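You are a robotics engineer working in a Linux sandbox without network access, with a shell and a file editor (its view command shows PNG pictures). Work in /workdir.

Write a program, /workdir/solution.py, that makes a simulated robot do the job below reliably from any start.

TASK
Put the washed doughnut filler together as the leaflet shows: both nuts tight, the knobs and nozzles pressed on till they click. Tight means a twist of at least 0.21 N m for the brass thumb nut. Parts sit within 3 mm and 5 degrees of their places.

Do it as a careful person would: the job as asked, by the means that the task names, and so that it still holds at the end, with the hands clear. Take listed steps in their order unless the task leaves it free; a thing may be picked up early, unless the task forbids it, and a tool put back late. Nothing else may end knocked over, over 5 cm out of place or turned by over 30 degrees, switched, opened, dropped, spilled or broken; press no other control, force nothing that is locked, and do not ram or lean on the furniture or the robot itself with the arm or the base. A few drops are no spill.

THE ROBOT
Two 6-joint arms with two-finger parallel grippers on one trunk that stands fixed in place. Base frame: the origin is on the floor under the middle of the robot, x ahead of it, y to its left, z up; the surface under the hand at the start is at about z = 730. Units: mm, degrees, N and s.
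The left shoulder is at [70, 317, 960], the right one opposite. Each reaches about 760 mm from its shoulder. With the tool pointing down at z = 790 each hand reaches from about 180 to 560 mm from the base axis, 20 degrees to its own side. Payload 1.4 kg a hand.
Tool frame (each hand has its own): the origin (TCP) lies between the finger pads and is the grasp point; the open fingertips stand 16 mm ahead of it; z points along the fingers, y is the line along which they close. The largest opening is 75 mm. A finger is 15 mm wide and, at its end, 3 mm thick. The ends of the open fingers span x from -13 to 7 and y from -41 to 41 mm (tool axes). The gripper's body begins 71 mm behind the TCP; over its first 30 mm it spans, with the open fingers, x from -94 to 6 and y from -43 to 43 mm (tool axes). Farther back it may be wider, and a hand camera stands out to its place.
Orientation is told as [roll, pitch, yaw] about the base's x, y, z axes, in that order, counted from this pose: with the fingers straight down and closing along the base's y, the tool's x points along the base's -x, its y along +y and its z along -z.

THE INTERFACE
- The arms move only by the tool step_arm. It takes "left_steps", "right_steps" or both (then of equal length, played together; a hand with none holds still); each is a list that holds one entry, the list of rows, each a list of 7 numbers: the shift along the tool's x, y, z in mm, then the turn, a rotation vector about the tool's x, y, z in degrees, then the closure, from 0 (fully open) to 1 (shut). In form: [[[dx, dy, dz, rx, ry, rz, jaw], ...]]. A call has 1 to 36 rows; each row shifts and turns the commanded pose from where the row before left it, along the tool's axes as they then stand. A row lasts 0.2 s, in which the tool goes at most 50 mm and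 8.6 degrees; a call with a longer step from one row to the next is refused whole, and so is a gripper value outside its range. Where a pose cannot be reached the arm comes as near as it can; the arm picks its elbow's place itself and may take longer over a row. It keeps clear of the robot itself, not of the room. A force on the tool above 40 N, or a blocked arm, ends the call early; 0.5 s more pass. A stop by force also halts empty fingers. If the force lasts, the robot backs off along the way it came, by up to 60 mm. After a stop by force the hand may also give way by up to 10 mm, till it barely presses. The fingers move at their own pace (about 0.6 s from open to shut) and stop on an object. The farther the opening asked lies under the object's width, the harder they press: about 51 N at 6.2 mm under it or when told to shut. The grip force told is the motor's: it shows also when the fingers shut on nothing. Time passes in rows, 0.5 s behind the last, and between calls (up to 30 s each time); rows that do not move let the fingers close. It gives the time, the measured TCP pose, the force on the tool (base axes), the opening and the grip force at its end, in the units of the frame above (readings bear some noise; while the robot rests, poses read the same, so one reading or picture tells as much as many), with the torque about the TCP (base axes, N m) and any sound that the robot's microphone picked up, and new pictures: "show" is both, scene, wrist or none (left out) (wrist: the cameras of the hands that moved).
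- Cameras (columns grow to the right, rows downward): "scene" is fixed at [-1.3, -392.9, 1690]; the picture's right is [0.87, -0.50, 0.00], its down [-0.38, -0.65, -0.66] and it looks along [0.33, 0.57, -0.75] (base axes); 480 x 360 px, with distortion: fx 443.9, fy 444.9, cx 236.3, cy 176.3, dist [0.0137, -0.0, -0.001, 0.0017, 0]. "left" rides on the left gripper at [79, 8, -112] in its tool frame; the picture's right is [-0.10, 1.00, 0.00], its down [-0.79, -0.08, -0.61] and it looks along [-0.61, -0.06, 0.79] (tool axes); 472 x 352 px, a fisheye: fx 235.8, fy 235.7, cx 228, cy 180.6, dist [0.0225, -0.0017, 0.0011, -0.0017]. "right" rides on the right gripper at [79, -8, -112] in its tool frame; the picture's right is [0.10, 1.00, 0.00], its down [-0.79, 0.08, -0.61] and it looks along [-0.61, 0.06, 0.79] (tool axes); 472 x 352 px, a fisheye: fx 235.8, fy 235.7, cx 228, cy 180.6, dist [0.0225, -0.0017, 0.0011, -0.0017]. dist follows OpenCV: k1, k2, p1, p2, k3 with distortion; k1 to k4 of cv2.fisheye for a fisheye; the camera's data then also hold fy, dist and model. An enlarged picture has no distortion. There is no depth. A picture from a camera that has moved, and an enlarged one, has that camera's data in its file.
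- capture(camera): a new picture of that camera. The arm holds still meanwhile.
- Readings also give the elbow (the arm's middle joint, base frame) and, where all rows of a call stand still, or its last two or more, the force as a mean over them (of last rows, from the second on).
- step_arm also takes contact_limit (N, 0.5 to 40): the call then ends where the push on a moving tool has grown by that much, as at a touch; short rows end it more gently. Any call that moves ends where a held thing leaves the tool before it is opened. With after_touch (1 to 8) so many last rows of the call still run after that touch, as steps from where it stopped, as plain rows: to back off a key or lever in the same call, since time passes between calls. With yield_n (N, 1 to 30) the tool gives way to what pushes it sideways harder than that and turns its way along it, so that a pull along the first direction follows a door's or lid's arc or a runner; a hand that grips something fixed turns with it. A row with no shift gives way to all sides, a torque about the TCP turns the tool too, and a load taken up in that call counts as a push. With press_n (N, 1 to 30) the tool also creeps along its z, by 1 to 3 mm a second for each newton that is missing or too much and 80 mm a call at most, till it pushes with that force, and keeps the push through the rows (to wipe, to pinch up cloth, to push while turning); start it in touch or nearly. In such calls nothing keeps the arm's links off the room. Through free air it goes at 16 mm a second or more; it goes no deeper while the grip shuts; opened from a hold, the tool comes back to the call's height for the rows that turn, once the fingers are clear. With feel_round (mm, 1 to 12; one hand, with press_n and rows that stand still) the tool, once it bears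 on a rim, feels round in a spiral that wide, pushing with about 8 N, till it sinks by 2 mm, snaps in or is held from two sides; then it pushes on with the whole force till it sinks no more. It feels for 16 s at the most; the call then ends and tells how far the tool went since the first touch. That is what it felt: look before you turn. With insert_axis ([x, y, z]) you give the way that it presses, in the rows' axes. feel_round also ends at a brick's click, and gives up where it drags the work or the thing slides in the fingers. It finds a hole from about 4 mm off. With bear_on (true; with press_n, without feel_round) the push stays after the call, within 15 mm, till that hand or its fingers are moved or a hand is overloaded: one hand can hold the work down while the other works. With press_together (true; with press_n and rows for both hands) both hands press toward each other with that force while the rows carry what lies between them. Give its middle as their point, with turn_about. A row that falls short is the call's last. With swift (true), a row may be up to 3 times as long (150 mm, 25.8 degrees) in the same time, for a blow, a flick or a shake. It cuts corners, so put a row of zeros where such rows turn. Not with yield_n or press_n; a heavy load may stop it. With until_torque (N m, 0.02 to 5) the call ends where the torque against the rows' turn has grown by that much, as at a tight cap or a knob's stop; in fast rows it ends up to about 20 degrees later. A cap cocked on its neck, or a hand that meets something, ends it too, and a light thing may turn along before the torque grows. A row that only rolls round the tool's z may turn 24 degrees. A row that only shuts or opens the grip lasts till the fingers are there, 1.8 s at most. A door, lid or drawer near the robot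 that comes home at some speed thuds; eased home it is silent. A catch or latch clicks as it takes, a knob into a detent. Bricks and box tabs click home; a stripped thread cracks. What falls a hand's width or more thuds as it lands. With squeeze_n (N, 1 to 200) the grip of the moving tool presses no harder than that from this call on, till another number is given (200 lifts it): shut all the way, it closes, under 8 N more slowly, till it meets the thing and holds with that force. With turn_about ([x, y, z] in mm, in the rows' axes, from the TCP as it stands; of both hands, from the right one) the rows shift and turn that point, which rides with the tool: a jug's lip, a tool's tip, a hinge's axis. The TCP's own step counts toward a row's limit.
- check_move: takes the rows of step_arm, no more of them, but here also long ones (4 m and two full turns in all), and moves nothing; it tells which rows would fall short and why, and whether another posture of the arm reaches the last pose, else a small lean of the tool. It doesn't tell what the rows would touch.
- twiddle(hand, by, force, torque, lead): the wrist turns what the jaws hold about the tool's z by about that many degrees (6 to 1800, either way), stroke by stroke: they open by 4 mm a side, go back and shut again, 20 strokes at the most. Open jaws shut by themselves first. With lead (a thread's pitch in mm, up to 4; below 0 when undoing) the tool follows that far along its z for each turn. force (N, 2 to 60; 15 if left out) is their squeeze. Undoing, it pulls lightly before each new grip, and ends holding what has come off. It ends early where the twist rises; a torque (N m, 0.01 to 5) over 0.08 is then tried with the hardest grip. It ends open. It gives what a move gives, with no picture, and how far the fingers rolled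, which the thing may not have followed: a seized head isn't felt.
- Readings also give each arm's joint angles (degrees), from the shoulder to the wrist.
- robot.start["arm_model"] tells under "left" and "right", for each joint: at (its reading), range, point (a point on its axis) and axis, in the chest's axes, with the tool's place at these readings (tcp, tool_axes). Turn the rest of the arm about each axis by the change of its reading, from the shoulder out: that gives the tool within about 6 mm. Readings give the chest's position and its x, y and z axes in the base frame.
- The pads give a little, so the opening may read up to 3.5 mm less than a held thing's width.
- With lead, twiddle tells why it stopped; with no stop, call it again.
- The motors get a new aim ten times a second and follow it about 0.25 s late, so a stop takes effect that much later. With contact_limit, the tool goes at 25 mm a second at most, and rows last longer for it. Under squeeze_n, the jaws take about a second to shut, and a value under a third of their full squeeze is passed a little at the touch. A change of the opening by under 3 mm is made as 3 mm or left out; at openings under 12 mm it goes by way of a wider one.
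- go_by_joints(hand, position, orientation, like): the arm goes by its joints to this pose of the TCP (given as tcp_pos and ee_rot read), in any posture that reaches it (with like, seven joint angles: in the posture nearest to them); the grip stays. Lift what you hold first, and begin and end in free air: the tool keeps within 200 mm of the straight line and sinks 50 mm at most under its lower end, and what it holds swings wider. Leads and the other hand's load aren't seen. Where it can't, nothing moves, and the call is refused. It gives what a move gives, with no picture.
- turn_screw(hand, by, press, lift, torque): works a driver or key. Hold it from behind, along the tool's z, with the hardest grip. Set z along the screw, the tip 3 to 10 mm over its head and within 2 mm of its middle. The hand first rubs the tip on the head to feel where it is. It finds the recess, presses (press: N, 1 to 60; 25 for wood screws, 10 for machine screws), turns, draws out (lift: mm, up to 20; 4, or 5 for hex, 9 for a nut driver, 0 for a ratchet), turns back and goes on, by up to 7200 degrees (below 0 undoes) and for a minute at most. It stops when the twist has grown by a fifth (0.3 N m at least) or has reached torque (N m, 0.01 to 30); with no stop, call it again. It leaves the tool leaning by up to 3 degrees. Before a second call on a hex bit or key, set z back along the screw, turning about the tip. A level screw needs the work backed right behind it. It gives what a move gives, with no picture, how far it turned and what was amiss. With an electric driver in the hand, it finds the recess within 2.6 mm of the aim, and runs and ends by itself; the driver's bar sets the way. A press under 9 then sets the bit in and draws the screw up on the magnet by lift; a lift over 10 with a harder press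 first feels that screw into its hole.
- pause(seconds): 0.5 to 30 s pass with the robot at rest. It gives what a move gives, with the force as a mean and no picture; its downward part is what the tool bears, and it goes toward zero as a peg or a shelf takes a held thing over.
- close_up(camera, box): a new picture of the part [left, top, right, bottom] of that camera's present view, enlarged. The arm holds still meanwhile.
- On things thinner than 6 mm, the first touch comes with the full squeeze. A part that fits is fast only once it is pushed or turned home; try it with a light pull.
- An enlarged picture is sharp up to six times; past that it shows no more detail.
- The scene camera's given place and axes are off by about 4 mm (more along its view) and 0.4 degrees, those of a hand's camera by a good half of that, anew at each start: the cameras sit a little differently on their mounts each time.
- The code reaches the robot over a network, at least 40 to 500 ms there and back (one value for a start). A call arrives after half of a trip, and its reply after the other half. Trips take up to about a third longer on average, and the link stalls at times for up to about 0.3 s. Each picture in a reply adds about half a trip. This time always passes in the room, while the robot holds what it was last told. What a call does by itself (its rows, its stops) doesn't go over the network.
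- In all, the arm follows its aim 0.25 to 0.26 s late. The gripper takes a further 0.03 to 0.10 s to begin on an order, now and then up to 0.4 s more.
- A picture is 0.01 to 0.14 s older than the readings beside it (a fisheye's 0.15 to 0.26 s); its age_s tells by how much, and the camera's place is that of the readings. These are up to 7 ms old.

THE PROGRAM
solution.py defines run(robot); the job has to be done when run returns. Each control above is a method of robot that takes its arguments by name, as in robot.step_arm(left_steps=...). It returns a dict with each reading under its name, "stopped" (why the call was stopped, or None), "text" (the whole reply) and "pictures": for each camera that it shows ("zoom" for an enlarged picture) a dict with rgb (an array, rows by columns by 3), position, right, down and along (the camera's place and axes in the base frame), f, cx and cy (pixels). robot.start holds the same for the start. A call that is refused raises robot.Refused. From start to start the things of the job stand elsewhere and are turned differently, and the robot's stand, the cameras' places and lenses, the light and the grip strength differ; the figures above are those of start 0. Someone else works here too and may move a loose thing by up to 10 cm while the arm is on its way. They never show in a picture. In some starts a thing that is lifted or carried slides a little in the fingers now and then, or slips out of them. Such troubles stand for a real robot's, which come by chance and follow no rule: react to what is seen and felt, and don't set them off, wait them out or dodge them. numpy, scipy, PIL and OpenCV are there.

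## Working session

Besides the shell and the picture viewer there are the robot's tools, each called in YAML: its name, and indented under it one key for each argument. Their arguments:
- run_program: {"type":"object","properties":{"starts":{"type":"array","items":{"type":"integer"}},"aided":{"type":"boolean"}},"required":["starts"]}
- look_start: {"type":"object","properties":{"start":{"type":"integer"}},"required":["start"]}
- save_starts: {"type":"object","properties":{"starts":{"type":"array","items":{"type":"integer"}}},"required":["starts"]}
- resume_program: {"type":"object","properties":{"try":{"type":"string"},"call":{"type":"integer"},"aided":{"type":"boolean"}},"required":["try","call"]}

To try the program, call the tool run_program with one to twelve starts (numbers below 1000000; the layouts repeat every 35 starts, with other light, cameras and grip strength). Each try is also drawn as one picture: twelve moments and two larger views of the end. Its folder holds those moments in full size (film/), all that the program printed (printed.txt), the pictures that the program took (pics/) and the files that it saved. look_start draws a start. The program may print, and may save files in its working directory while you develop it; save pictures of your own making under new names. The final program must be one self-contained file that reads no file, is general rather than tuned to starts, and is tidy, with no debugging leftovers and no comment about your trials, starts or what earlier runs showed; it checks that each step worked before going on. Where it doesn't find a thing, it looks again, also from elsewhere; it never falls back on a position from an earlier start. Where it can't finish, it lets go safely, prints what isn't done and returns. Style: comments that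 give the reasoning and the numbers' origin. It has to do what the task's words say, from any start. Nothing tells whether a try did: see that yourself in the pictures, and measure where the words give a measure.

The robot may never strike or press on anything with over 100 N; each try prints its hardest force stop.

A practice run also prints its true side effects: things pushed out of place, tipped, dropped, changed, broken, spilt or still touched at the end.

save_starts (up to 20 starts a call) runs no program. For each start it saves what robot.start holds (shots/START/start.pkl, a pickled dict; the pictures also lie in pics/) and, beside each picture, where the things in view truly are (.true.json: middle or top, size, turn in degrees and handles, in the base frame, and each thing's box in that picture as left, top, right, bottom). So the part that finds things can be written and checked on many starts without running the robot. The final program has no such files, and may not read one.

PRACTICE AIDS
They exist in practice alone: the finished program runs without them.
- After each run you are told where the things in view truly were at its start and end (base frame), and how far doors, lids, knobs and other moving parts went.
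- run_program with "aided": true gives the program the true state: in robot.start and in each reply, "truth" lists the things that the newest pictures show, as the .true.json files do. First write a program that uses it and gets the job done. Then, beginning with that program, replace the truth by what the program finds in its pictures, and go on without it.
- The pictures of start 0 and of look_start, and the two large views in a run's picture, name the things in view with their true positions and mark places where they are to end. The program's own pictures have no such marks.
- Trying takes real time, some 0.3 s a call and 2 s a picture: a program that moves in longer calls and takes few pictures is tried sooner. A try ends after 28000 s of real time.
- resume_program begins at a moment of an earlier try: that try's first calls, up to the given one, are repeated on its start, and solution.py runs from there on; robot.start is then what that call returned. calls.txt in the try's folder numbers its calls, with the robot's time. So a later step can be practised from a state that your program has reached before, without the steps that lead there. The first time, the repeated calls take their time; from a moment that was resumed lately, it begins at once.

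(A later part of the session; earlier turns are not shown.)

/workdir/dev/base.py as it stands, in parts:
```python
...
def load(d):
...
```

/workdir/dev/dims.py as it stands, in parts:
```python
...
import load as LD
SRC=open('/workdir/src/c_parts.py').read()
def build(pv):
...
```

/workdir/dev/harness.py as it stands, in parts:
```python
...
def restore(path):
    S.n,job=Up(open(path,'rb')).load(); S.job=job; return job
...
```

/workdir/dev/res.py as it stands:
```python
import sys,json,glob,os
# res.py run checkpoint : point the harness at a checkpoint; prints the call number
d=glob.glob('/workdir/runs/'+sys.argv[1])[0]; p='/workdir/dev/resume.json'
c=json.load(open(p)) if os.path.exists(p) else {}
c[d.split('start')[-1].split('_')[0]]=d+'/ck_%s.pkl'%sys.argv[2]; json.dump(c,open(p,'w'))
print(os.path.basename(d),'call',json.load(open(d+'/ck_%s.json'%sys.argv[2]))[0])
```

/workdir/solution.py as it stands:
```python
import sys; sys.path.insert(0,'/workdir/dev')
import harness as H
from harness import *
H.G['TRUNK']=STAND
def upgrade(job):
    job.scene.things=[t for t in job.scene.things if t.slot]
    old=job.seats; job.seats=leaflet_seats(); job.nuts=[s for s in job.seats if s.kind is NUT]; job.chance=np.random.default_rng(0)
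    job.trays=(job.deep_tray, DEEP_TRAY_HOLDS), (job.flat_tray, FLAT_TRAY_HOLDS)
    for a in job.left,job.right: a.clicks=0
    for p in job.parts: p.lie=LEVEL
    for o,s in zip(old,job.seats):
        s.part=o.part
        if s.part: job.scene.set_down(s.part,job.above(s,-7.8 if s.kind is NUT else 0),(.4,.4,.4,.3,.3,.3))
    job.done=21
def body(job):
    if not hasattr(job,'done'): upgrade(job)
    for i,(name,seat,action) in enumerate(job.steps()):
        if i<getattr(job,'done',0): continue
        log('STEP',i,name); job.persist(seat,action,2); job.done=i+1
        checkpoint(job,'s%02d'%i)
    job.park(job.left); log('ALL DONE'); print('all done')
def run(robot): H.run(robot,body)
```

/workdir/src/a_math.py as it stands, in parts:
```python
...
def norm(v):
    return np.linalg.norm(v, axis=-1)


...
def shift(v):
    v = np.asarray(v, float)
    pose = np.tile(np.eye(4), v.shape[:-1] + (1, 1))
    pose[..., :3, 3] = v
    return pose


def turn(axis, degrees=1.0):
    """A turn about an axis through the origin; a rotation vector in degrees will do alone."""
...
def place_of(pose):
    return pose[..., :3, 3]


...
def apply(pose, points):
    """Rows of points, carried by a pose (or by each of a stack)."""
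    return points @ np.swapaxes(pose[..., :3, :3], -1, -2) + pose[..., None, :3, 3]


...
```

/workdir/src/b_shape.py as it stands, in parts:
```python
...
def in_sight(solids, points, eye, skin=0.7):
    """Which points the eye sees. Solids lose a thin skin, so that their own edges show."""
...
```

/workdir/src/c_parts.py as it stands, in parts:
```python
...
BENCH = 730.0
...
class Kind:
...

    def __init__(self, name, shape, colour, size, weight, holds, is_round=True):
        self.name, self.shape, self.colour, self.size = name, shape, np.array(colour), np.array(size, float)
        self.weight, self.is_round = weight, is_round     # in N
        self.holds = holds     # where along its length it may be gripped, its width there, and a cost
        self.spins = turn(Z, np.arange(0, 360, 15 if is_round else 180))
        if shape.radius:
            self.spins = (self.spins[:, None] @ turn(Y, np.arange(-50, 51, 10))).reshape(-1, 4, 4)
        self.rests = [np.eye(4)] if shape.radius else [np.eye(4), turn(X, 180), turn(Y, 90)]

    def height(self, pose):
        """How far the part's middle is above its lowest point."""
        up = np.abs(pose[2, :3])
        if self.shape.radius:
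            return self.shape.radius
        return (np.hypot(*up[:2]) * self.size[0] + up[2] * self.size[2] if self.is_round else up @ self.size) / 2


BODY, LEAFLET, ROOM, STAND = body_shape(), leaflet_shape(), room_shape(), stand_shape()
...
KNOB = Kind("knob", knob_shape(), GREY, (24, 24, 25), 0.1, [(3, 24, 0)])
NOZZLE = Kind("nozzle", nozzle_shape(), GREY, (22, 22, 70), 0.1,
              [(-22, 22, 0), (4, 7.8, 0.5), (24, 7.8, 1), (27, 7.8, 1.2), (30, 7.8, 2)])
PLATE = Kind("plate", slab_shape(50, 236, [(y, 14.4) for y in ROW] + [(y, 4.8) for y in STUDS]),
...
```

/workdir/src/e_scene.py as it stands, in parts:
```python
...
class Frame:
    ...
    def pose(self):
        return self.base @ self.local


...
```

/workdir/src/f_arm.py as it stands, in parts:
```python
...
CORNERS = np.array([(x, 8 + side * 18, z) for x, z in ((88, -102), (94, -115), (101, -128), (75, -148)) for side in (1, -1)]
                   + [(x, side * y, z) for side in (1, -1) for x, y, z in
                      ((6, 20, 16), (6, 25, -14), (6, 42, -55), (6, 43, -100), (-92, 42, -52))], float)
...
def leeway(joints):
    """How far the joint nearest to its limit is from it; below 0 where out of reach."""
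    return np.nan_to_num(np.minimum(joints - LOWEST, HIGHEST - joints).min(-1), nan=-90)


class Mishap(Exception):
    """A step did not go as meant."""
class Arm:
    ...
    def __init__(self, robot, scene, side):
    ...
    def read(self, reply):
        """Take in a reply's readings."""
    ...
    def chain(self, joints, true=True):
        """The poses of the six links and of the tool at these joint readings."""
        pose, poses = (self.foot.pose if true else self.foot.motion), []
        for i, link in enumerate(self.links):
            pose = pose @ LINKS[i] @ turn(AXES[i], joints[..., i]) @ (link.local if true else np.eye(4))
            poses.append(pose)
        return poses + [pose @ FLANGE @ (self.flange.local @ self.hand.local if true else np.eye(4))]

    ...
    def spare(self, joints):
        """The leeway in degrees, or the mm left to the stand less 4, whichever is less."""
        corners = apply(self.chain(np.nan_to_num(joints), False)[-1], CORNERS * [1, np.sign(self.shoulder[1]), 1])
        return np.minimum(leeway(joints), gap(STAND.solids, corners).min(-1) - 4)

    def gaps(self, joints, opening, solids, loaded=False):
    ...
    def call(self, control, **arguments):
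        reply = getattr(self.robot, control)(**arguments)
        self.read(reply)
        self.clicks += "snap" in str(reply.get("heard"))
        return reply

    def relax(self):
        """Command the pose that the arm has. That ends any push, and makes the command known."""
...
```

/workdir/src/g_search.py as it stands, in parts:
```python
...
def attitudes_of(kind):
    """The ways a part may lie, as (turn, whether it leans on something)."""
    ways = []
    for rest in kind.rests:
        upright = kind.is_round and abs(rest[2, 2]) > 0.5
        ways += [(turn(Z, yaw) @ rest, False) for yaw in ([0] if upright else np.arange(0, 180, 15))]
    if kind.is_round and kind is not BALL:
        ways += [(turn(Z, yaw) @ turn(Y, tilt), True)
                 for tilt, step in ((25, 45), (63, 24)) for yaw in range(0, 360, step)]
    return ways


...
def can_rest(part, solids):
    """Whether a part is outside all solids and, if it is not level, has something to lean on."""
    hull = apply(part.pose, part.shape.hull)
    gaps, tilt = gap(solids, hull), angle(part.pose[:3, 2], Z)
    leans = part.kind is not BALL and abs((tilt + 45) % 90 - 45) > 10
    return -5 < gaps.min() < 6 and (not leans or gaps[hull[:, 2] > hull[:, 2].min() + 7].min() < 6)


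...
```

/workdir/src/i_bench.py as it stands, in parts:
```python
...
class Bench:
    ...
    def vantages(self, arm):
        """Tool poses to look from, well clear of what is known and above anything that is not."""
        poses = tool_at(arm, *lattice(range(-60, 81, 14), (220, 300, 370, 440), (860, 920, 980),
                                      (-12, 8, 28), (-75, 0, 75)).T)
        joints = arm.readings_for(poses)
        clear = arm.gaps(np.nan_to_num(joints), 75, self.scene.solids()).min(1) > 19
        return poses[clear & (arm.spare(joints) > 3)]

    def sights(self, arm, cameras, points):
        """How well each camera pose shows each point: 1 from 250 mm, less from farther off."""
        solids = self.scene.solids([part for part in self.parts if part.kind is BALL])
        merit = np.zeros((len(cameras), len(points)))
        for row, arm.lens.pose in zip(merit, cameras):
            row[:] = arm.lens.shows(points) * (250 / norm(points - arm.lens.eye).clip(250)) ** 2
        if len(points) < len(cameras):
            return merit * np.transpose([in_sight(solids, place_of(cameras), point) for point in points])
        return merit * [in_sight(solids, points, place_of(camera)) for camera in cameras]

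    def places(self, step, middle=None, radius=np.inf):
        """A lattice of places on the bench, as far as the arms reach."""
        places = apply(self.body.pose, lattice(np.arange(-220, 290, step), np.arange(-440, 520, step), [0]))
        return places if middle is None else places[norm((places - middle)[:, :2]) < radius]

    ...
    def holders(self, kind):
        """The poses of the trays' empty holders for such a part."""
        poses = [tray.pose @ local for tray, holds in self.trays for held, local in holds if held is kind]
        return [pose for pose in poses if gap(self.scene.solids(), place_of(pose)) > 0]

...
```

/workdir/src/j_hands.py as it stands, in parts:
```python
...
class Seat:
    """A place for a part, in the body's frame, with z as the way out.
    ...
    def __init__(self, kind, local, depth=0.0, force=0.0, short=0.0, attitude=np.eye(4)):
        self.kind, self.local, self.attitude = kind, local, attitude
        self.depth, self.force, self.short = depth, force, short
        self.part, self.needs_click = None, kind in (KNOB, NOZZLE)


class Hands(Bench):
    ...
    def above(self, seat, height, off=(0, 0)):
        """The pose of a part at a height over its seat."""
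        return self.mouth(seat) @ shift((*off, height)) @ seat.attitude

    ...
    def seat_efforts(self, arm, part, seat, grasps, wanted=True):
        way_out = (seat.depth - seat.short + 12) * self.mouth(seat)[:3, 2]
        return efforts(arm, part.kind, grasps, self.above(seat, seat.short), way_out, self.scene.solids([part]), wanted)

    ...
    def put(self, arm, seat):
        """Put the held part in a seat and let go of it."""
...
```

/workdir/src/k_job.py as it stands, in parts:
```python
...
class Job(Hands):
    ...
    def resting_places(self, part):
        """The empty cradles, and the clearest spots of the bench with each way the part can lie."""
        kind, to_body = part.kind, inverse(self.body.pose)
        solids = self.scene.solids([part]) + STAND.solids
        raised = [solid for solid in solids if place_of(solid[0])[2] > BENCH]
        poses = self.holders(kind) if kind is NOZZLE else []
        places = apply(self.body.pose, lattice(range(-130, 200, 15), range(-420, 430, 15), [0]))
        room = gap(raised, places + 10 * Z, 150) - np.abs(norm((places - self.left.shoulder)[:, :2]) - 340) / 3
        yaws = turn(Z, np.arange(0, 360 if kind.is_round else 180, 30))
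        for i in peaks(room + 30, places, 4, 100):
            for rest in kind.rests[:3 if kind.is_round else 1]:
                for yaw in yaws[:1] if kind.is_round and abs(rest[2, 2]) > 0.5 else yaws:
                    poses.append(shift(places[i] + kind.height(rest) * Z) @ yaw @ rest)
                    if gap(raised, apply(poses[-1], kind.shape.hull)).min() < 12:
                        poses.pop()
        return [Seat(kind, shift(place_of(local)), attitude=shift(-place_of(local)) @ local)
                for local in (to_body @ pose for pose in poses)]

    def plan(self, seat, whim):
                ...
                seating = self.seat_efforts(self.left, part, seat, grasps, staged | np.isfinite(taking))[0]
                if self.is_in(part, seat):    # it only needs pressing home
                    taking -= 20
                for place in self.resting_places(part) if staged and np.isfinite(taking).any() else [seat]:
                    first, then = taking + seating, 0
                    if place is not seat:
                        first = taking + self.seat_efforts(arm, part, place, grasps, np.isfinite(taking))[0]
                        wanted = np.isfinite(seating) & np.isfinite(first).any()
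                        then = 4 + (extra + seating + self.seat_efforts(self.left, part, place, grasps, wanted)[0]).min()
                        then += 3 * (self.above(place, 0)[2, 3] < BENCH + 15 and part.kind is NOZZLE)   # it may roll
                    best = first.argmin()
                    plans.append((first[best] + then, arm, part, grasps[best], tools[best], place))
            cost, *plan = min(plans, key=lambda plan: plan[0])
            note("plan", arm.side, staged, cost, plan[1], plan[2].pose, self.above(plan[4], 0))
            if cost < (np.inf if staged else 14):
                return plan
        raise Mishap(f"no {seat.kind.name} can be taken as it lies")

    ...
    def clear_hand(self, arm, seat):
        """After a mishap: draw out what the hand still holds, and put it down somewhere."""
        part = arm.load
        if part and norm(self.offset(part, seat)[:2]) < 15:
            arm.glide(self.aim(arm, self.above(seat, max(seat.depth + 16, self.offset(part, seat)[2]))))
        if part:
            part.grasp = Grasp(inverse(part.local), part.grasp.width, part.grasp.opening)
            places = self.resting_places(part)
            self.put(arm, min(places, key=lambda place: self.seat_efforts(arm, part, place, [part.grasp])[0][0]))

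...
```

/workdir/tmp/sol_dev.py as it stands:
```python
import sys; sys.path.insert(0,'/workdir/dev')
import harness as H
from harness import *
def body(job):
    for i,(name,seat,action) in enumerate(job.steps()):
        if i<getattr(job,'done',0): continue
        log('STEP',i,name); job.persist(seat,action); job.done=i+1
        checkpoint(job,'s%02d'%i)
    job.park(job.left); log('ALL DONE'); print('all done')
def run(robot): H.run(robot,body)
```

resume_program:
  try: "023_start4"
  call: 634

```text
start 4: the program ran to its end; ended at 1224 s after 68 calls; force stops 0; side effects: none; picture: runs/031_start4/film.png
truly, at the start (base frame, mm): red valve ball middle [497.0, 622.0, 739.0], turned 110.0 degrees; steel barrel middle [540.0, 481.0, 760.0], turned 145.0 degrees; white piston middle [482.0, 545.0, 796.0], turned -92.0 degrees; red valve ball middle [304.0, 204.0, 739.0], turned 5.0 degrees; steel barrel middle [557.0, 354.0, 760.0], turned 45.0 degrees; white piston middle [481.0, 490.0, 796.0], turned -92.0 degrees; red valve ball middle [324.0, 617.0, 739.0], turned 177.0 degrees; steel barrel middle [232.0, 350.0, 760.0], turned 117.0 degrees; white piston middle [479.0, 435.0, 796.0], turned -92.0 degrees; grey clamp plate middle [372.0, -106.0, 760.0], turned 8.0 degrees; red press bar middle [382.0, -173.0, 760.0], turned 8.0 degrees; black knob middle [317.0, 550.0, 763.0], turned -92.0 degrees; white nozzle middle [269.0, -46.0, 750.0], turned -82.0 degrees; black knob middle [316.0, 495.0, 762.0], turned -92.0 degrees; white nozzle middle [261.0, 8.0, 750.0], turned -82.0 degrees; black knob middle [314.0, 440.0, 762.0], turned -92.0 degrees
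truly, at the end (base frame, mm): white piston middle [374.0, 170.0, 860.0], turned -135.0 degrees; white piston middle [374.0, 280.0, 860.0], turned -75.0 degrees; white piston middle [374.0, 226.0, 860.0], turned -64.0 degrees; grey clamp plate middle [374.0, 225.0, 859.0], turned -90.0 degrees; red press bar middle [374.0, 225.0, 902.0], turned -90.0 degrees; black knob middle [374.0, 170.0, 921.0], turned 105.0 degrees; white nozzle middle [263.0, 662.0, 739.0], turned -148.0 degrees; black knob middle [374.0, 280.0, 921.0], turned -30.0 degrees; white nozzle middle [261.0, 8.0, 750.0], turned -82.0 degrees; black knob middle [374.0, 226.0, 921.0], turned -75.0 degrees; white nozzle middle [303.0, 225.0, 780.0], turned -90.0 degrees; brass thumb nut middle [375.0, 327.0, 873.0], turned 162.0 degrees; brass thumb nut middle [375.0, 123.0, 873.0], turned 119.0 degrees; blue drying board middle [376.0, 493.0, 740.0], turned -92.0 degrees; short mould end middle [261.0, -368.0, 775.0], turned 0.0 degrees; copper divider middle [355.0, -360.0, 769.0], turned 0.0 degrees
~~~~~~^^^^^^^^^^^^
  File "/workdir/src/k_job.py", line 112, in transfer
    self.pick(arm, part, grasp, tool, SUNK if self.is_in(part, seat) else part.lie)
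    ~~~~~~~~~^^^^^^^^^^^^^^^^^^^^^^^^^^^^^^^^^^^^^^^^^^^^^^^^^^^^^^^^^^^^^^^^^^^^^^
  File "/workdir/src/j_hands.py", line 107, in pick
    raise Mishap(f"the fingers missed the {part.kind.name}")
harness.Mishap: the fingers missed the nozzle
```

```bash
cd /workdir && W=230 ./lg 31
```

```text
 634    0   0    1 resumed /workdir/runs/023_start4/ck_s15.pkl
 634    0   0    1 STEP 21 put on a nozzle
 634    0   2    2 plan left False 3.28 nozzle(413.8,19.1,750.8|z -0.99,-0.15,0.01|x 0.01,0.00,1.00) (10.8,0.0,30.9|z -0.97,0.00,-0.26|x -0.26,0.00,0.97) (322.5,218.4,780.6|z -1.00,0.00,-0.00|x -0.00,0.00,1.00)
 638 1101   3    7   refit nozzle(414.1,19.9,750.7|z -0.99,-0.15,0.01|x 0.01,0.00,1.00) [0.40 0.22 0.18 0.19 0.01]
 638 1101   3    7 pick nozzle(414.1,19.9,750.7|z -0.99,-0.15,0.01|x 0.01,0.00,1.00) (383.6,15.2,761.8|z 0.25,0.04,-0.97|x -0.96,-0.15,-0.25) [ 0.31  0.71 -0.05 -0.01  0.05  0.34] 3.16
 641 1107   3   10 gripped 6.50 7.80
 645 1114   3   17   refit nozzle(289.5,218.9,779.2|z -1.00,-0.01,-0.00|x -0.00,-0.01,1.00) [0.03 -0.00 -0.01 0.02 0.02 -0.00 -0.01 -0.00 -0.00]
 647 1116   4   19   refit nozzle(299.9,218.8,780.7|z -1.00,0.00,0.01|x 0.01,-0.01,1.00) [0.57 0.02 0.02 0.08 0.17]
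 647 1116   4   19 inhand [-0.44  0.05 -0.35  0.02  0.15  0.07] 6.02
 651 1123   4   25 tap [0. 0. 0.] [-0.6   1.45 19.15] [ 0.35 -0.25 10.48] [-1.40 0.60 1.30]
 652 1125   4   26 slide 2 [0.65 0.29 8.76] 1.05 [-5.70 1.30 2.90]
 653 1128   4   28 slide 6 [ 0.27 -0.06  3.48] 0.45 [-6.10 -0.50 0.80]
 654 1129   4   30 slide 6 [ 0.3  -0.06  3.37] 0.46 [-6.20 0.30 1.20]
 659 1134   4   36   refit nozzle(317.3,218.4,780.2|z -1.00,0.01,0.00|x 0.00,0.00,1.00) [0.50 0.33 0.25]
 659 1134   4   36 half on [-0.32 -0.01  5.19] 0.30
 659 1134   4   36 prod [0.06 0.04] (276.9,223.4,785.8|z 0.16,-0.00,-0.99|x 0.00,1.00,-0.00)
 664 1145   4   42 touch [ 1.29 -0.65 -0.64]
 665 1148   4   44   call step_arm heard: snap F=[0.0, 0.4, 0.2] T=[-0.03, 0.12, -0.02] w=0.0
 665 1148   4   44 thrust 13 1 (283.3,220.4,787.3|z 0.18,-0.01,-0.98|x 0.00,1.00,-0.01)
 669 1151   5   48   refit nozzle(322.2,218.1,781.4|z -1.00,0.01,0.02|x 0.02,0.00,1.00) [0.48 0.37 0.32]
 669 1151   5   48 placed [ 0.78 -0.34  0.26] 1.32
 669 1151   5   48 CHECKPOINT s21 call 669
 669 1151   5   48 STEP 22 put on a nozzle
 669 1151   6   49 plan left False 8.56 nozzle(288.1,-55.0,751.0|z -0.99,-0.15,0.01|x 0.01,0.00,1.00) (-11.5,0.0,3.0|z 1.00,0.00,-0.00|x -0.00,0.00,-1.00) (322.5,273.4,780.5|z -1.00,0.00,-0.00|x -0.00,0.00,1.00)
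 673 1158   6   54   refit nozzle(287.6,-55.0,751.5|z -0.99,-0.14,0.02|x 0.02,0.00,1.00) [0.45 0.25 0.19 0.33 0.12]
 673 1158   6   54 pick nozzle(287.6,-55.0,751.5|z -0.99,-0.14,0.02|x 0.02,0.00,1.00) (285.2,-58.4,762.6|z -0.05,0.25,-0.97|x 0.99,0.14,-0.02) [-0.4  -0.    0.48 -0.05  0.37 -0.22] 1.50
 676 1164   6   57 gripped 6.80 7.80
 679 1182   7   71   call step_arm the left forearm leant on something, up to 11 N F=[-0.5, -0.7, 4.2] T=[-0.06, 0.07, -0.02] w=6.8
 680 1183   7   72   call step_arm the left forearm leant on something, up to 24 N F=[0.0, -0.8, 8.9] T=[-0.16, 0.23, 0.01] w=6.8
 681 1184   7   73 MISHAP the arm did not get where it was sent
 685 1196   8   83   refit nozzle(262.8,640.3,756.7|z 0.87,-0.50,-0.01|x -0.01,0.00,-1.00) [0.34 0.10 0.20 0.08 0.38 0.15 0.37 0.08 0.14]
 687 1198   9   85   refit nozzle(263.2,638.7,747.4|z 0.87,-0.50,-0.00|x -0.00,-0.00,-1.00) [0.32 0.10 0.22 0.17 0.42]
 687 1198   9   85 inhand [ 0.13  0.02  0.14  0.    0.4  -0.02] 6.63
 692 1206  10   91 plan left False 5.60 nozzle(264.1,638.4,740.5|z 0.87,-0.50,0.00|x -0.00,-0.00,-1.00) (11.0,0.0,33.5|z -0.98,0.00,-0.22|x -0.22,0.00,0.98) (322.5,273.4,780.5|z -1.00,0.00,-0.00|x -0.00,0.00,1.00)
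 696 1214  10   96   refit nozzle(264.1,637.3,741.0|z 0.87,-0.50,-0.01|x -0.01,0.00,-1.00) [0.35 0.02 0.01 0.30 0.02]
 696 1214  10   96 pick nozzle(264.1,637.3,741.0|z 0.87,-0.50,-0.01|x -0.01,0.00,-1.00) (293.1,620.4,751.7|z -0.20,0.11,-0.97|x 0.84,-0.49,-0.23) [ 0.04 -1.22  0.16  0.28  0.49 -0.11] 5.71
 699 1220  10   99 gripped 0.00 7.80
 702 1224  10  101 MISHAP the fingers missed the nozzle
 702 1224  10  101 Traceback (most recent call last):
  File "/workdir/dev/harness.py", line 115, in run
    body(job)
    ~~~~^^^^^
  File "solution.py", line 19, in body
    log('STEP',i,name); job.persist(seat,action,2); job.done=i+1
                        ~~~~~~~~~~~^^^^^^^^^^^^^^^
  File "/workdir/src/k_job.py", line 240, in persist
    return action(2.0 * count)
  File "/workdir/src/k_job.py", line 129, in fill
    part = half_on[0] if half_on else self.transfer(seat, whim)
                                      ~~~~~~~~~~~~~^^^^^^^^^^^^
  File "/workdir/src/k_job.py", line 112, in transfer
    self.pick(arm, part, grasp, tool, SUNK if self.is_in(part, seat) else part.lie)
    ~~~~~~~~~^^^^^^^^^^^^^^^^^^^^^^^^^^^^^^^^^^^^^^^^^^^^^^^^^^^^^^^^^^^^^^^^^^^^^^
  File "/workdir/src/j_hands.py", line 107, in pick
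    raise Mishap(f"the fingers missed the {part.kind.name}")
harness.Mishap: the fingers missed the nozzle
```

View /workdir/runs/031_start4/film.png

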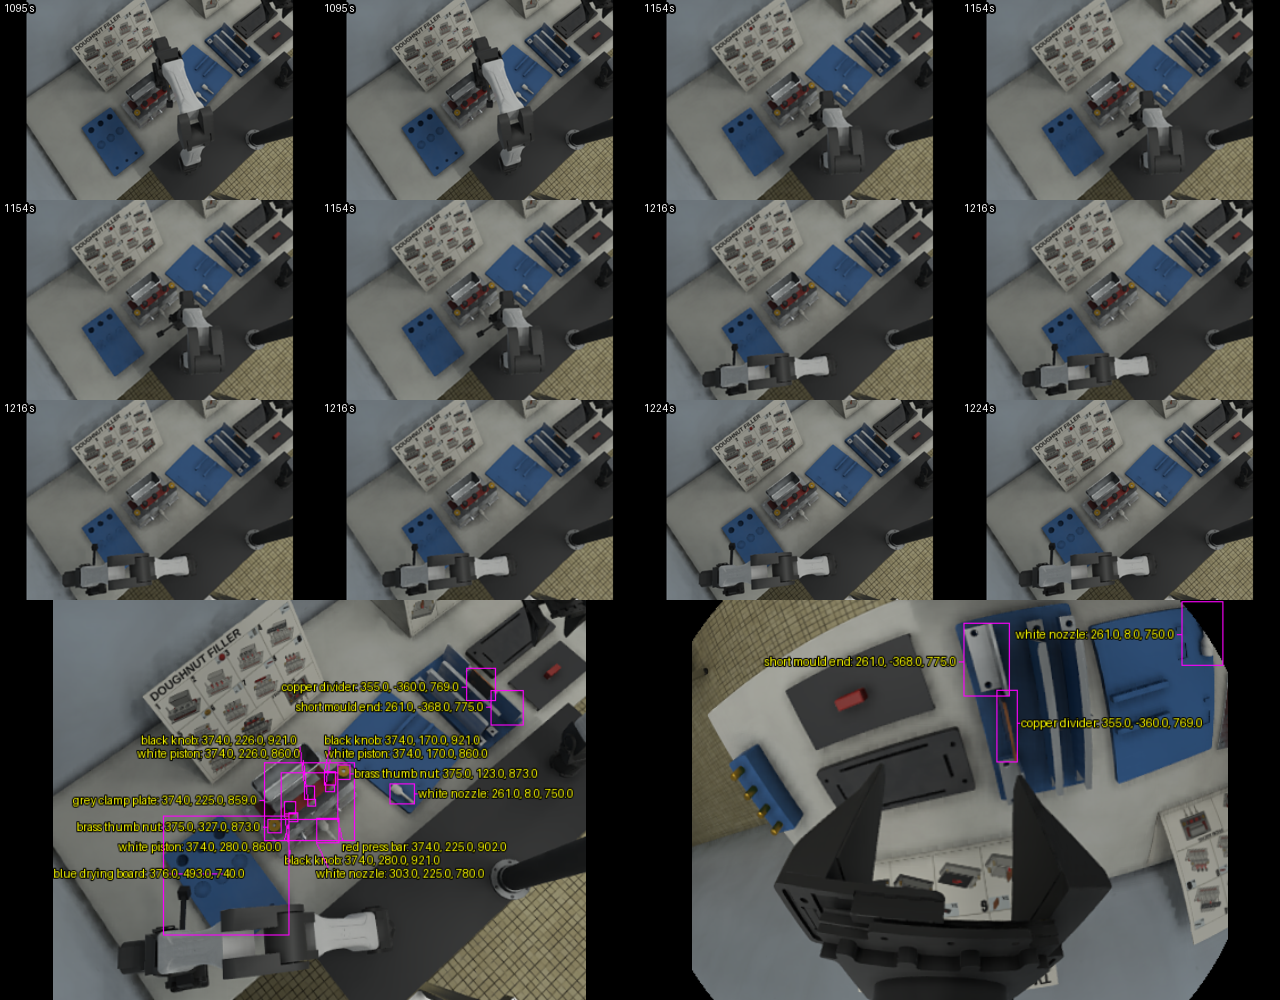

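```bash
cd /workdir && cat > tmp/calls.py <<'E'
import sys,glob,pickle,numpy as np
np.set_printoptions(precision=1,suppress=True,linewidth=220)
d=glob.glob('/workdir/runs/%03d_start%s'%(int(sys.argv[1].split(':')[0]),(sys.argv[1]+':*').split(':')[1]))[0]
first=int(open(d+'/dev.log').readline().split()[0]); f=open(d+'/log.pkl','rb')
n,k,r=pickle.load(f); i=first if r.get('time_s',1)>0 else 0
a,b=int(sys.argv[2]),int(sys.argv[3]); side=sys.argv[4] if len(sys.argv)>4 else 'left'
while i<b:
    try: n,k,r=pickle.load(f)
    except EOFError: break
    i+=1
    if i>=a:
        if side+'_tcp_pos' in r: print(i,n,len(k.get(side+'_steps',[[]])[0]),r['time_s'],r[side+'_tcp_pos'],r[side+'_ee_rot'],r[side+'_joint angles'],r[side+'_elbow'],r[side+'_contact_force'],r[side+'_grip_width'],r.get('stopped') or '',r.get('heard') or '')
        else: print(i,n)
E
python tmp/calls.py 31 676 682; ls runs/031_start4/film; cat runs/031_start4/calls.txt | sed -n 675,683p | cut -c1-200
```

```text
676 step_arm 1 1163.6 [278.6, -39.8, 769.6] [-19.9, 0.2, -174.4] [65.8, 55.5, 0.0, 75.0, 68.3, 96.4, -107.5] [157.1, 83.0, 1109.1] [0.3, -0.7, 0.6] 6.8  
677 step_arm 7 1165.6 [279.0, -40.1, 803.4] [-20.0, 0.2, -174.5] [65.8, 52.2, 0.0, 72.9, 73.8, 96.4, -107.5] [154.1, 91.1, 1122.0] [0.3, -0.1, -0.8] 6.8  
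678 step_arm 36 1174.3 [216.0, 204.5, 942.1] [-22.3, 28.3, -27.2] [17.6, 18.0, 0.0, 107.0, 86.4, 72.5, -8.8] [156.9, 268.9, 1210.8] [-1.0, -0.1, 0.2] 6.8  
679 step_arm 36 1182.1 [277.3, 282.9, 809.3] [77.0, -2.3, 176.7] [-38.6, 54.3, 0.0, 123.0, 73.9, 44.0, 106.1] [243.0, 445.9, 1114.1] [-0.5, -0.7, 4.2] 6.8  
680 step_arm 2 1183.1 [276.8, 283.0, 811.4] [78.2, -3.8, 176.9] [-38.7, 54.8, 0.0, 122.6, 75.5, 44.0, 106.4] [243.8, 447.0, 1112.0] [0.0, -0.8, 8.9] 6.8  
681 go_by_joints 0 1184.0 [276.6, 282.6, 812.7] [78.3, -4.0, 176.7] [-38.7, 54.7, 0.0, 122.5, 75.9, 44.1, 106.4] [243.8, 447.0, 1112.0] [0.0, 0.1, -1.2] 6.8  
682 step_arm 36 1192.4 [225.2, 535.2, 867.6] [-13.8, 4.7, -7.9] [-49.6, 26.3, 0.0, 100.8, 67.1, 86.5, -57.4] [148.8, 404.1, 1197.1] [-0.7, -1.2, -1.0] 6.8  
00_1095s.png
01_1095s.png
02_1154s.png
03_1154s.png
04_1154s.png
05_1154s.png
06_1216s.png
07_1216s.png
08_1216s.png
09_1216s.png
10_1224s.png
11_1224s.png
675 1162.6 s step_arm
676 1163.6 s step_arm
677 1165.6 s step_arm
678 1174.3 s step_arm
679 1182.1 s step_arm
680 1183.1 s step_arm
681 1184.0 s go_by_joints
682 1192.4 s step_arm
683 1195.5 s step_arm
```

```bash
cd /workdir && python - <<'E'
import re
def sub(f,a,b,n=1):
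    s=open('src/'+f).read(); assert s.count(a)>=1,(f,a); open('src/'+f,'w').write(s.replace(a,b) if n==0 else s.replace(a,b,n))
sub('f_arm.py','''        corners = apply(self.chain(np.nan_to_num(joints), False)[-1], CORNERS * [1, np.sign(self.shoulder[1]), 1])
        return np.minimum(leeway(joints), gap(STAND.solids, corners).min(-1) - 4)
''','''        links = self.chain(np.nan_to_num(joints), False)
        corners = gap(STAND.solids, apply(links[-1], CORNERS * [1, np.sign(self.shoulder[1]), 1]))
        wrist = gap(STAND.solids, np.stack([place_of(links[3]), place_of(links[4])], -2), 80) - 45
        return np.minimum(leeway(joints), np.minimum(corners.min(-1), wrist.min(-1)) - 4)
''')
sub('c_parts.py','''    def __init__(self, name, shape, colour, size, weight, holds, is_round=True):''','''    def __init__(self, name, shape, colour, size, weight, holds, is_round=True, lying=90):''')
sub('c_parts.py','turn(X, 180), turn(Y, 90)]','turn(X, 180), turn(Y, lying)]')
sub('c_parts.py','''        up = np.abs(pose[2, :3])
        if self.shape.radius:
            return self.shape.radius
        return (np.hypot(*up[:2]) * self.size[0] + up[2] * self.size[2] if self.is_round else up @ self.size) / 2
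''','''        up = pose[2, :3]
        if not self.shape.cones:
            return self.shape.radius or np.abs(up) @ self.size / 2
        return (np.reshape([cone[1:] for cone in self.shape.cones], (-1, 2)) @ [norm(up[:2]), -up[2]]).max()
''')
sub('c_parts.py','''(27, 7.8, 1.2), (30, 7.8, 2)])''','''(27, 7.8, 1.2), (30, 7.8, 2)],
              lying=99.8)    # on the bench it rests on its cup and its tip''')
sub('g_search.py','np.arange(0, 180, 15))]','range(0, 360 if kind is NOZZLE else 180, 15))]')
sub('g_search.py','% 90 - 45) > 10','% 90 - 45) > 13')
sub('j_hands.py','''        self.part, self.needs_click = None, kind in (KNOB, NOZZLE)
''','''        self.part, self.needs_click = None, kind in (KNOB, NOZZLE)
        self.cost = 0
''')
sub('k_job.py','''        return [Seat(kind, shift(place_of(local)), attitude=shift(-place_of(local)) @ local)
                for local in (to_body @ pose for pose in poses)]
''','''        places = [Seat(kind, shift(place_of(local)), attitude=shift(-place_of(local)) @ local)
                  for local in (to_body @ pose for pose in poses)]
        for place in places[len(cradles):]:   # lying on the bench, a round part may roll
            place.cost = 3 * (kind.is_round and abs(place.attitude[2, 2]) < 0.5)
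        return places
''')
sub('k_job.py','''        poses = self.holders(kind) if kind is NOZZLE else []
''','''        cradles = self.holders(kind) if kind is NOZZLE else []
        poses = list(cradles)
''')
sub('k_job.py','''                        then = 4 + (extra + seating + self.seat_efforts(self.left, part, place, grasps, wanted)[0]).min()
                        then += 3 * (self.above(place, 0)[2, 3] < BENCH + 15 and part.kind is NOZZLE)   # it may roll
''','''                        retaking = self.seat_efforts(self.left, part, place, grasps, wanted)[0]
                        then = 3 + place.cost + (extra + retaking + seating).min()
''')
sub('k_job.py','if cost < (np.inf if staged else 14):','if cost < (np.inf if staged else 8 + whim):')
sub('k_job.py','''            self.put(arm, min(places, key=lambda place: self.seat_efforts(arm, part, place, [part.grasp])[0][0]))''','''            costs = [place.cost + self.seat_efforts(arm, part, place, [part.grasp])[0][0] for place in places]
            self.put(arm, places[np.argmin(costs)])''')
E
python dev/res.py 031_start4 s21
```

```text
031_start4 call 669
```

resume_program:
  try: "031_start4"
  call: 669

```text
start 4: the program ran to its end; ended at 1287 s after 82 calls; force stops 0; side effects: none; picture: runs/032_start4/film.png
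truly, at the start (base frame, mm): red valve ball middle [497.0, 622.0, 739.0], turned 110.0 degrees; steel barrel middle [540.0, 481.0, 760.0], turned 145.0 degrees; white piston middle [482.0, 545.0, 796.0], turned -92.0 degrees; red valve ball middle [304.0, 204.0, 739.0], turned 5.0 degrees; steel barrel middle [557.0, 354.0, 760.0], turned 45.0 degrees; white piston middle [481.0, 490.0, 796.0], turned -92.0 degrees; red valve ball middle [324.0, 617.0, 739.0], turned 177.0 degrees; steel barrel middle [232.0, 350.0, 760.0], turned 117.0 degrees; white piston middle [479.0, 435.0, 796.0], turned -92.0 degrees; grey clamp plate middle [372.0, -106.0, 760.0], turned 8.0 degrees; red press bar middle [382.0, -173.0, 760.0], turned 8.0 degrees; black knob middle [317.0, 550.0, 763.0], turned -92.0 degrees; white nozzle middle [269.0, -46.0, 750.0], turned -82.0 degrees; black knob middle [316.0, 495.0, 762.0], turned -92.0 degrees; white nozzle middle [261.0, 8.0, 750.0], turned -82.0 degrees; black knob middle [314.0, 440.0, 762.0], turned -92.0 degrees
truly, at the end (base frame, mm): steel barrel middle [374.0, 280.0, 827.0], turned 86.0 degrees; white piston middle [374.0, 170.0, 860.0], turned -135.0 degrees; steel barrel middle [374.0, 170.0, 827.0], turned 106.0 degrees; white piston middle [374.0, 280.0, 860.0], turned -75.0 degrees; steel barrel middle [374.0, 225.0, 827.0], turned -167.0 degrees; white piston middle [374.0, 226.0, 860.0], turned -64.0 degrees; grey clamp plate middle [374.0, 225.0, 859.0], turned -90.0 degrees; red press bar middle [374.0, 225.0, 902.0], turned -90.0 degrees; black knob middle [374.0, 170.0, 921.0], turned 105.0 degrees; white nozzle middle [303.0, 280.0, 780.0], turned -90.0 degrees; black knob middle [374.0, 280.0, 921.0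], turned -30.0 degrees; white nozzle middle [378.0, 25.0, 751.0], turned -82.0 degrees; black knob middle [374.0, 226.0, 921.0], turned -75.0 degrees; white nozzle middle [303.0, 225.0, 780.0], turned -90.0 degrees; brass thumb nut middle [375.0, 327.0, 873.0], turned 162.0 degrees; brass thumb nut middle [375.0, 123.0, 873.0], turned 119.0 degrees
           ~~~~~~~~~~~^^^^^^^^^^^^^^^^^^^^^^^^^^^^^^^^^^^^^^^^^^^^^^^^^^^^^^^^^^^^^^^^^^^^^^^^^
  File "/workdir/src/i_bench.py", line 107, in sights
    return merit * [in_sight(solids, points, place_of(camera)) for camera in cameras]
           ~~~~~~^~~~~~~~~~~~~~~~~~~~~~~~~~~~~~~~~~~~~~~~~~~~~~~~~~~~~~~~~~~~~~~~~~~~
ValueError: operands could not be broadcast together with shapes (0,86) (0,)
```

```bash
cd /workdir && W=230 ./lg 32 | head -60
```

```text
 669    0   1   44 resumed /workdir/runs/031_start4/ck_s21.pkl
 669    0   1   44 STEP 22 put on a nozzle
 669    0   2   45 plan left False 8.56 nozzle(288.1,-55.0,751.0|z -0.99,-0.15,0.01|x 0.01,0.00,1.00) (-11.5,0.0,3.0|z 1.00,0.00,-0.00|x -0.00,0.00,-1.00) (322.5,273.4,780.5|z -1.00,0.00,-0.00|x -0.00,0.00,1.00)
 669    0  11   54 plan left True 7.78 nozzle(288.1,-55.0,751.0|z -0.99,-0.15,0.01|x 0.01,0.00,1.00) (11.4,0.0,-20.0|z -1.00,0.00,-0.09|x -0.09,0.00,1.00) (414.0,18.9,750.7|z -0.99,-0.14,0.00|x 0.00,-0.00,1.00)
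 673 1168  12   64   refit nozzle(288.0,-54.6,750.8|z -0.99,-0.14,0.01|x 0.01,0.00,1.00) [0.52 0.37 0.18 0.33 0.07]
 673 1168  12   64 pick nozzle(288.0,-54.6,750.8|z -0.99,-0.14,0.01|x 0.01,0.00,1.00) (308.0,-51.7,761.9|z 0.07,0.01,-1.00|x -0.99,-0.14,-0.07) [ 0.03  0.36 -0.28 -0.04  0.28 -0.2 ] 3.48
 676 1174  12   68 gripped 20.90 22
 680 1178  12   75   refit nozzle(413.4,19.0,769.3|z -0.99,-0.15,-0.01|x -0.01,-0.00,1.00) [0.51 0.16 0.31 0.31 0.35 0.10 0.30 0.23 0.33]
 682 1181  13   79   refit nozzle(413.5,19.6,759.5|z -0.99,-0.14,0.01|x 0.01,0.00,1.00) [0.54 0.14 0.34 0.14 0.27]
 682 1181  13   79 inhand [ 0.74  0.04 -1.28 -0.01  0.15 -0.09] 2.43
 689 1189  13   89   refit nozzle(413.8,19.0,750.6|z -0.99,-0.14,0.00|x 0.00,-0.00,1.00) [0.51 0.42 0.17 0.41 0.09]
 689 1189  14   90 plan left False 3.55 nozzle(413.8,19.0,750.6|z -0.99,-0.14,0.00|x 0.00,-0.00,1.00) (11.0,0.0,30.5|z -0.98,0.00,-0.22|x -0.22,0.00,0.98) (322.5,273.4,780.5|z -1.00,0.00,-0.00|x -0.00,0.00,1.00)
 693 1194  15   95   refit nozzle(414.0,19.4,750.7|z -0.99,-0.14,0.00|x 0.00,-0.00,1.00) [0.52 0.28 0.10 0.25 0.06]
 693 1194  15   95 pick nozzle(414.0,19.4,750.7|z -0.99,-0.14,0.00|x 0.00,-0.00,1.00) (383.9,15.1,761.7|z 0.21,0.03,-0.98|x -0.97,-0.14,-0.21) [ 0.18  0.45  0.09 -0.01  0.08 -0.21] 3.14
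 696 1200  15   99 gripped 6.50 7.80
 700 1207  16  109   refit nozzle(291.2,274.8,780.6|z -1.00,-0.00,-0.01|x -0.01,-0.00,1.00) [0.43 0.01 0.21 0.04 0.35 0.13 0.14 0.04 0.25]
 702 1210  17  113   refit nozzle(298.3,274.7,779.9|z -1.00,-0.00,-0.00|x -0.00,-0.00,1.00) [0.38 0.00 0.04 0.14 0.13]
 702 1210  17  113 inhand [ 0.02  0.07 -0.01  0.02 -0.63  0.11] 0.37
 704 1214  17  117 tap [0. 0. 0.] [-0.22  0.16 19.24] [ 1.08  0.92 11.  ] [-3.00 0.60 1.90]
 705 1216  17  119 slide 2 [ 1.41  1.04 10.  ] 1.44 [-4.70 1.30 3.10]
 706 1218  17  125 slide 6 [0.7  1.31 4.89] 0.51 [-11.50 0.10 1.80]
 707 1220  17  131 slide 6 [0.7  1.53 4.88] 0.51 [-9.60 -0.30 1.80]
 712 1225  17  146   refit nozzle(313.8,274.0,781.8|z -1.00,0.00,0.02|x 0.02,0.00,1.00) [0.25 0.52 0.18]
 712 1225  17  146 half on [1.29 0.56 8.66] 1.15
 712 1225  17  146 prod [0.07 0.04] (273.4,278.4,785.7|z 0.16,-0.00,-0.99|x 0.00,1.00,-0.00)
 717 1236  18  154 touch [ 3.63 -0.23 -0.22]
 718 1239  18  156   call step_arm heard: snap F=[-2.2, 0.9, 1.2] T=[-0.01, 0.04, 0.0] w=0.0
 718 1239  18  156 thrust 13 1 (282.8,276.5,787.5|z 0.19,-0.01,-0.98|x 0.00,1.00,-0.01)
 722 1243  18  161   refit nozzle(322.0,273.2,781.3|z -1.00,0.00,0.03|x 0.03,0.00,1.00) [0.45 0.36 0.28]
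 722 1243  18  161 placed [ 0.72 -0.2   0.43] 1.46
 722 1243  18  161 CHECKPOINT s22 call 722
 722 1243  18  161 STEP 23 put on a nozzle
 722 1243  19  162 plan left False inf nozzle(280.1,-0.2,750.9|z -0.99,-0.15,0.01|x 0.01,0.00,1.00) (-5.4,0.0,-28.6|z 0.87,0.00,0.50|x 0.50,0.00,-0.87) (322.4,163.4,780.6|z -1.00,0.00,-0.00|x -0.00,0.00,1.00)
 722 1243  23  166 plan left True 7.59 nozzle(280.1,-0.2,750.9|z -0.99,-0.15,0.01|x 0.01,0.00,1.00) (11.4,0.0,-20.0|z -1.00,0.00,-0.09|x -0.09,0.00,1.00) (414.0,18.9,750.7|z -0.99,-0.14,0.00|x 0.00,-0.00,1.00)
 726 1254  24  173   refit nozzle(280.1,0.3,750.8|z -0.99,-0.14,0.02|x 0.02,0.00,1.00) [0.51 0.39 0.19 0.44 0.06]
 726 1254  24  173 pick nozzle(280.1,0.3,750.8|z -0.99,-0.14,0.02|x 0.02,0.00,1.00) (300.1,3.2,761.8|z 0.07,0.01,-1.00|x -0.99,-0.14,-0.07) [ 0.04  0.46 -0.25 -0.05  0.33 -0.14] 3.37
 729 1259  24  176 gripped 20.90 22
 733 1264  24  184   refit nozzle(414.2,19.9,767.4|z -0.99,-0.14,0.02|x 0.02,0.00,1.00) [0.27 0.14 0.15 0.11 0.19 0.38 0.31 0.16 0.15]
 735 1266  24  187   refit nozzle(412.9,19.3,757.5|z -0.99,-0.14,0.02|x 0.02,0.00,1.00) [0.42 0.12 0.29 0.13 0.27]
 735 1266  24  187 inhand [-2.27  0.15  0.29  0.02  1.66  0.16] 4.06
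 742 1274  25  197   refit nozzle(414.0,19.5,750.4|z -0.99,-0.14,0.01|x 0.01,0.00,1.00) [0.51 0.37 0.16 0.36 0.07]
 742 1274  25  198 plan left False 3.43 nozzle(414.0,19.5,750.4|z -0.99,-0.14,0.01|x 0.01,0.00,1.00) (11.0,0.0,33.5|z -0.98,0.00,-0.22|x -0.22,0.00,0.98) (322.4,163.4,780.6|z -1.00,0.00,-0.00|x -0.00,0.00,1.00)
 746 1279  26  202   refit nozzle(414.2,19.8,750.4|z -0.99,-0.14,0.01|x 0.01,0.00,1.00) [0.50 0.29 0.04 0.28 0.08]
 746 1279  26  202 pick nozzle(414.2,19.8,750.4|z -0.99,-0.14,0.01|x 0.01,0.00,1.00) (381.2,15.2,761.6|z 0.21,0.03,-0.98|x -0.97,-0.14,-0.21) [ 0.19  0.41  0.05 -0.01  0.08 -0.2 ] 3.02
 749 1284  26  206 gripped 6.50 7.80
 750 1286  26  208   call step_arm {} STOP stopped in row 7 (left hand): the held thing left the tool; the commanded pose is now the measured one  F=[0.8, -1.2, -1.1] T=[0.0, -0.05, -0.01] w=0.0
 751 1287  26  208 MISHAP the nozzle slipped out of the fingers
 751 1287  26  208 Traceback (most recent call last):
  File "/workdir/dev/harness.py", line 115, in run
    body(job)
    ~~~~^^^^^
  File "solution.py", line 19, in body
    log('STEP',i,name); job.persist(seat,action,2); job.done=i+1
                        ~~~~~~~~~~~^^^^^^^^^^^^^^^
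  File "/workdir/src/k_job.py", line 245, in persist
    return action(2.0 * count)
  File "/workdir/src/k_job.py", line 129, in fill
    self.find_again(seat)
    ~~~~~~~~~~~~~~~^^^^^^
  File "/workdir/src/k_job.py", line 107, in find_again
```

```bash
cd /workdir && cat > dev/ed.py <<'E'
def sub(f,a,b):
    p='/workdir/src/'+f; s=open(p).read(); assert s.count(a)==1,(f,s.count(a),a); open(p,'w').write(s.replace(a,b))
E
python - <<'E'
import sys; sys.path.insert(0,'dev')
from ed import sub
sub('i_bench.py','''        if len(points) < len(cameras):
            return merit * np.transpose([in_sight(solids, place_of(cameras), point) for point in points])
        return merit * [in_sight(solids, points, place_of(camera)) for camera in cameras]
''','''            row[row > 0] *= in_sight(solids, points[row > 0], arm.lens.eye)
        return merit
''')
E
cat > tmp/t6.py <<'E'
import sys; sys.path.insert(0,'/workdir/dev')
from harness import *
job=restore('/workdir/runs/032_start4/ck_s22.pkl')
a=job.left; t=time.time(); poses=job.vantages(a); print(len(poses),time.time()-t)
t=time.time(); job.sights(a,poses@a.camera.local,np.array([[400,0,750.]]*5)+np.random.rand(5,3)); print(time.time()-t)
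E
python tmp/t6.py; python dev/res.py 032_start4 s22
```

```text
685 0.054900407791137695
0.4618046283721924
032_start4 call 722
```

resume_program:
  try: "032_start4"
  call: 722

```text
start 4: the program ran to its end; ended at 1335 s after 56 calls; force stops 0; side effects: none; picture: runs/033_start4/film.png
truly, at the start (base frame, mm): red valve ball middle [497.0, 622.0, 739.0], turned 110.0 degrees; steel barrel middle [540.0, 481.0, 760.0], turned 145.0 degrees; white piston middle [482.0, 545.0, 796.0], turned -92.0 degrees; red valve ball middle [304.0, 204.0, 739.0], turned 5.0 degrees; steel barrel middle [557.0, 354.0, 760.0], turned 45.0 degrees; white piston middle [481.0, 490.0, 796.0], turned -92.0 degrees; red valve ball middle [324.0, 617.0, 739.0], turned 177.0 degrees; steel barrel middle [232.0, 350.0, 760.0], turned 117.0 degrees; white piston middle [479.0, 435.0, 796.0], turned -92.0 degrees; grey clamp plate middle [372.0, -106.0, 760.0], turned 8.0 degrees; red press bar middle [382.0, -173.0, 760.0], turned 8.0 degrees; black knob middle [317.0, 550.0, 763.0], turned -92.0 degrees; white nozzle middle [269.0, -46.0, 750.0], turned -82.0 degrees; black knob middle [316.0, 495.0, 762.0], turned -92.0 degrees; white nozzle middle [261.0, 8.0, 750.0], turned -82.0 degrees; black knob middle [314.0, 440.0, 762.0], turned -92.0 degrees
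truly, at the end (base frame, mm): steel barrel middle [374.0, 280.0, 827.0], turned 86.0 degrees; white piston middle [374.0, 170.0, 860.0], turned -135.0 degrees; steel barrel middle [374.0, 170.0, 827.0], turned 106.0 degrees; white piston middle [374.0, 280.0, 860.0], turned -75.0 degrees; steel barrel middle [374.0, 225.0, 827.0], turned -167.0 degrees; white piston middle [374.0, 226.0, 860.0], turned -64.0 degrees; grey clamp plate middle [374.0, 225.0, 859.0], turned -90.0 degrees; red press bar middle [374.0, 225.0, 902.0], turned -90.0 degrees; black knob middle [374.0, 170.0, 921.0], turned 105.0 degrees; white nozzle middle [303.0, 280.0, 780.0], turned -90.0 degrees; black knob middle [374.0, 280.0, 921.0], turned -30.0 degrees; white nozzle middle [303.0, 170.0, 780.0], turned -90.0 degrees; black knob middle [374.0, 226.0, 921.0], turned -75.0 degrees; white nozzle middle [303.0, 225.0, 780.0], turned -90.0 degrees; brass thumb nut middle [375.0, 327.0, 873.0], turned 162.0 degrees; brass thumb nut middle [375.0, 123.0, 873.0], turned 119.0 degrees
all done
```

```bash
cd /workdir && W=200 ./lg 33 | tail -22
```

```text
 742 1275   8  127   refit nozzle(414.1,18.8,750.4|z -0.99,-0.15,0.00|x 0.00,0.00,1.00) [0.49 0.38 0.18 0.39 0.08]
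 742 1275   9  128 plan left False 3.41 nozzle(414.1,18.8,750.4|z -0.99,-0.15,0.00|x 0.00,0.00,1.00) (11.0,0.0,33.5|z -0.98,0.00,-0.22|x -0.22,0.00,0.98) (322.4,163.4,780.6|z -1.00,0.00,-0.00|x -0.00,
 746 1279   9  134   refit nozzle(414.3,19.1,750.4|z -0.99,-0.14,0.01|x 0.01,0.00,1.00) [0.48 0.25 0.07 0.26 0.07]
 746 1279  10  134 pick nozzle(414.3,19.1,750.4|z -0.99,-0.14,0.01|x 0.01,0.00,1.00) (381.2,14.4,761.6|z 0.21,0.03,-0.98|x -0.97,-0.14,-0.21) [ 0.15  0.39  0.03 -0.02  0.15 -0.22] 2.99
 749 1285  10  140 gripped 6.50 7.80
 753 1292  10  153   refit nozzle(291.4,164.4,780.4|z -1.00,-0.01,-0.01|x -0.01,0.00,1.00) [0.09 0.02 0.02 0.05 0.05 0.04 -0.02 0.05 0.00]
 755 1295  11  158   refit nozzle(299.7,164.0,780.4|z -1.00,-0.00,-0.00|x -0.00,-0.00,1.00) [0.57 0.06 0.03 0.11 0.03]
 755 1295  11  158 inhand [-0.14  0.05 -0.07  0.01 -0.13  0.07] 4.54
 759 1302  11  168 tap [0. 0. 0.] [ 0.47 -0.39 19.11] [-0.14 -0.44 10.39] [-1.80 -1.10 1.10]
 760 1303  11  171 slide 2 [ 0.45 -0.28  8.45] 1.11 [-3.80 -0.20 1.70]
 761 1306  11  175 slide 6 [-0.07 -0.75  3.51] 0.32 [-6.80 -0.10 0.60]
 762 1307  11  177 slide 6 [-0.03 -0.61  3.28] 0.39 [-7.80 0.40 1.60]
 767 1313  11  185   refit nozzle(317.2,163.2,780.5|z -1.00,0.01,0.01|x 0.01,0.00,1.00) [0.46 0.30 0.26]
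 767 1313  11  185 half on [-0.17 -0.24  5.25] 0.45
 767 1313  11  185 prod [0.8  0.04] (276.8,168.4,785.8|z 0.16,-0.00,-0.99|x 0.00,1.00,-0.00)
 772 1323  12  192 touch [ 1.43 -1.55  0.15]
 773 1326  12  194   call step_arm heard: snap F=[-0.7, -1.6, 0.7] T=[0.04, 0.07, 0.02] w=0.0
 773 1326  12  194 thrust 13 1 (283.4,165.6,786.8|z 0.18,-0.01,-0.98|x 0.00,1.00,-0.01)
 777 1330  12  199   refit nozzle(322.1,163.1,781.4|z -1.00,0.01,0.02|x 0.02,0.00,1.00) [0.48 0.37 0.29]
 777 1330  12  199 placed [ 0.76 -0.36  0.34] 1.19
 777 1330  12  199 CHECKPOINT s23 call 777
 778 1335  13  203 ALL DONE
```

```bash
cd /workdir && python - <<'E'
import sys; sys.path.insert(0,'dev')
from ed import sub
sub('f_arm.py','''        reply = getattr(self.robot, control)(**arguments)
        self.read(reply)
''','''        try:
            reply = getattr(self.robot, control)(**arguments)
        except self.robot.Refused as refusal:
            raise Mishap(f"a move was refused: {refusal}") from None
        self.read(reply)
''')
E
cp tmp/sol_dev.py solution.py
```

```text
(no output)
```

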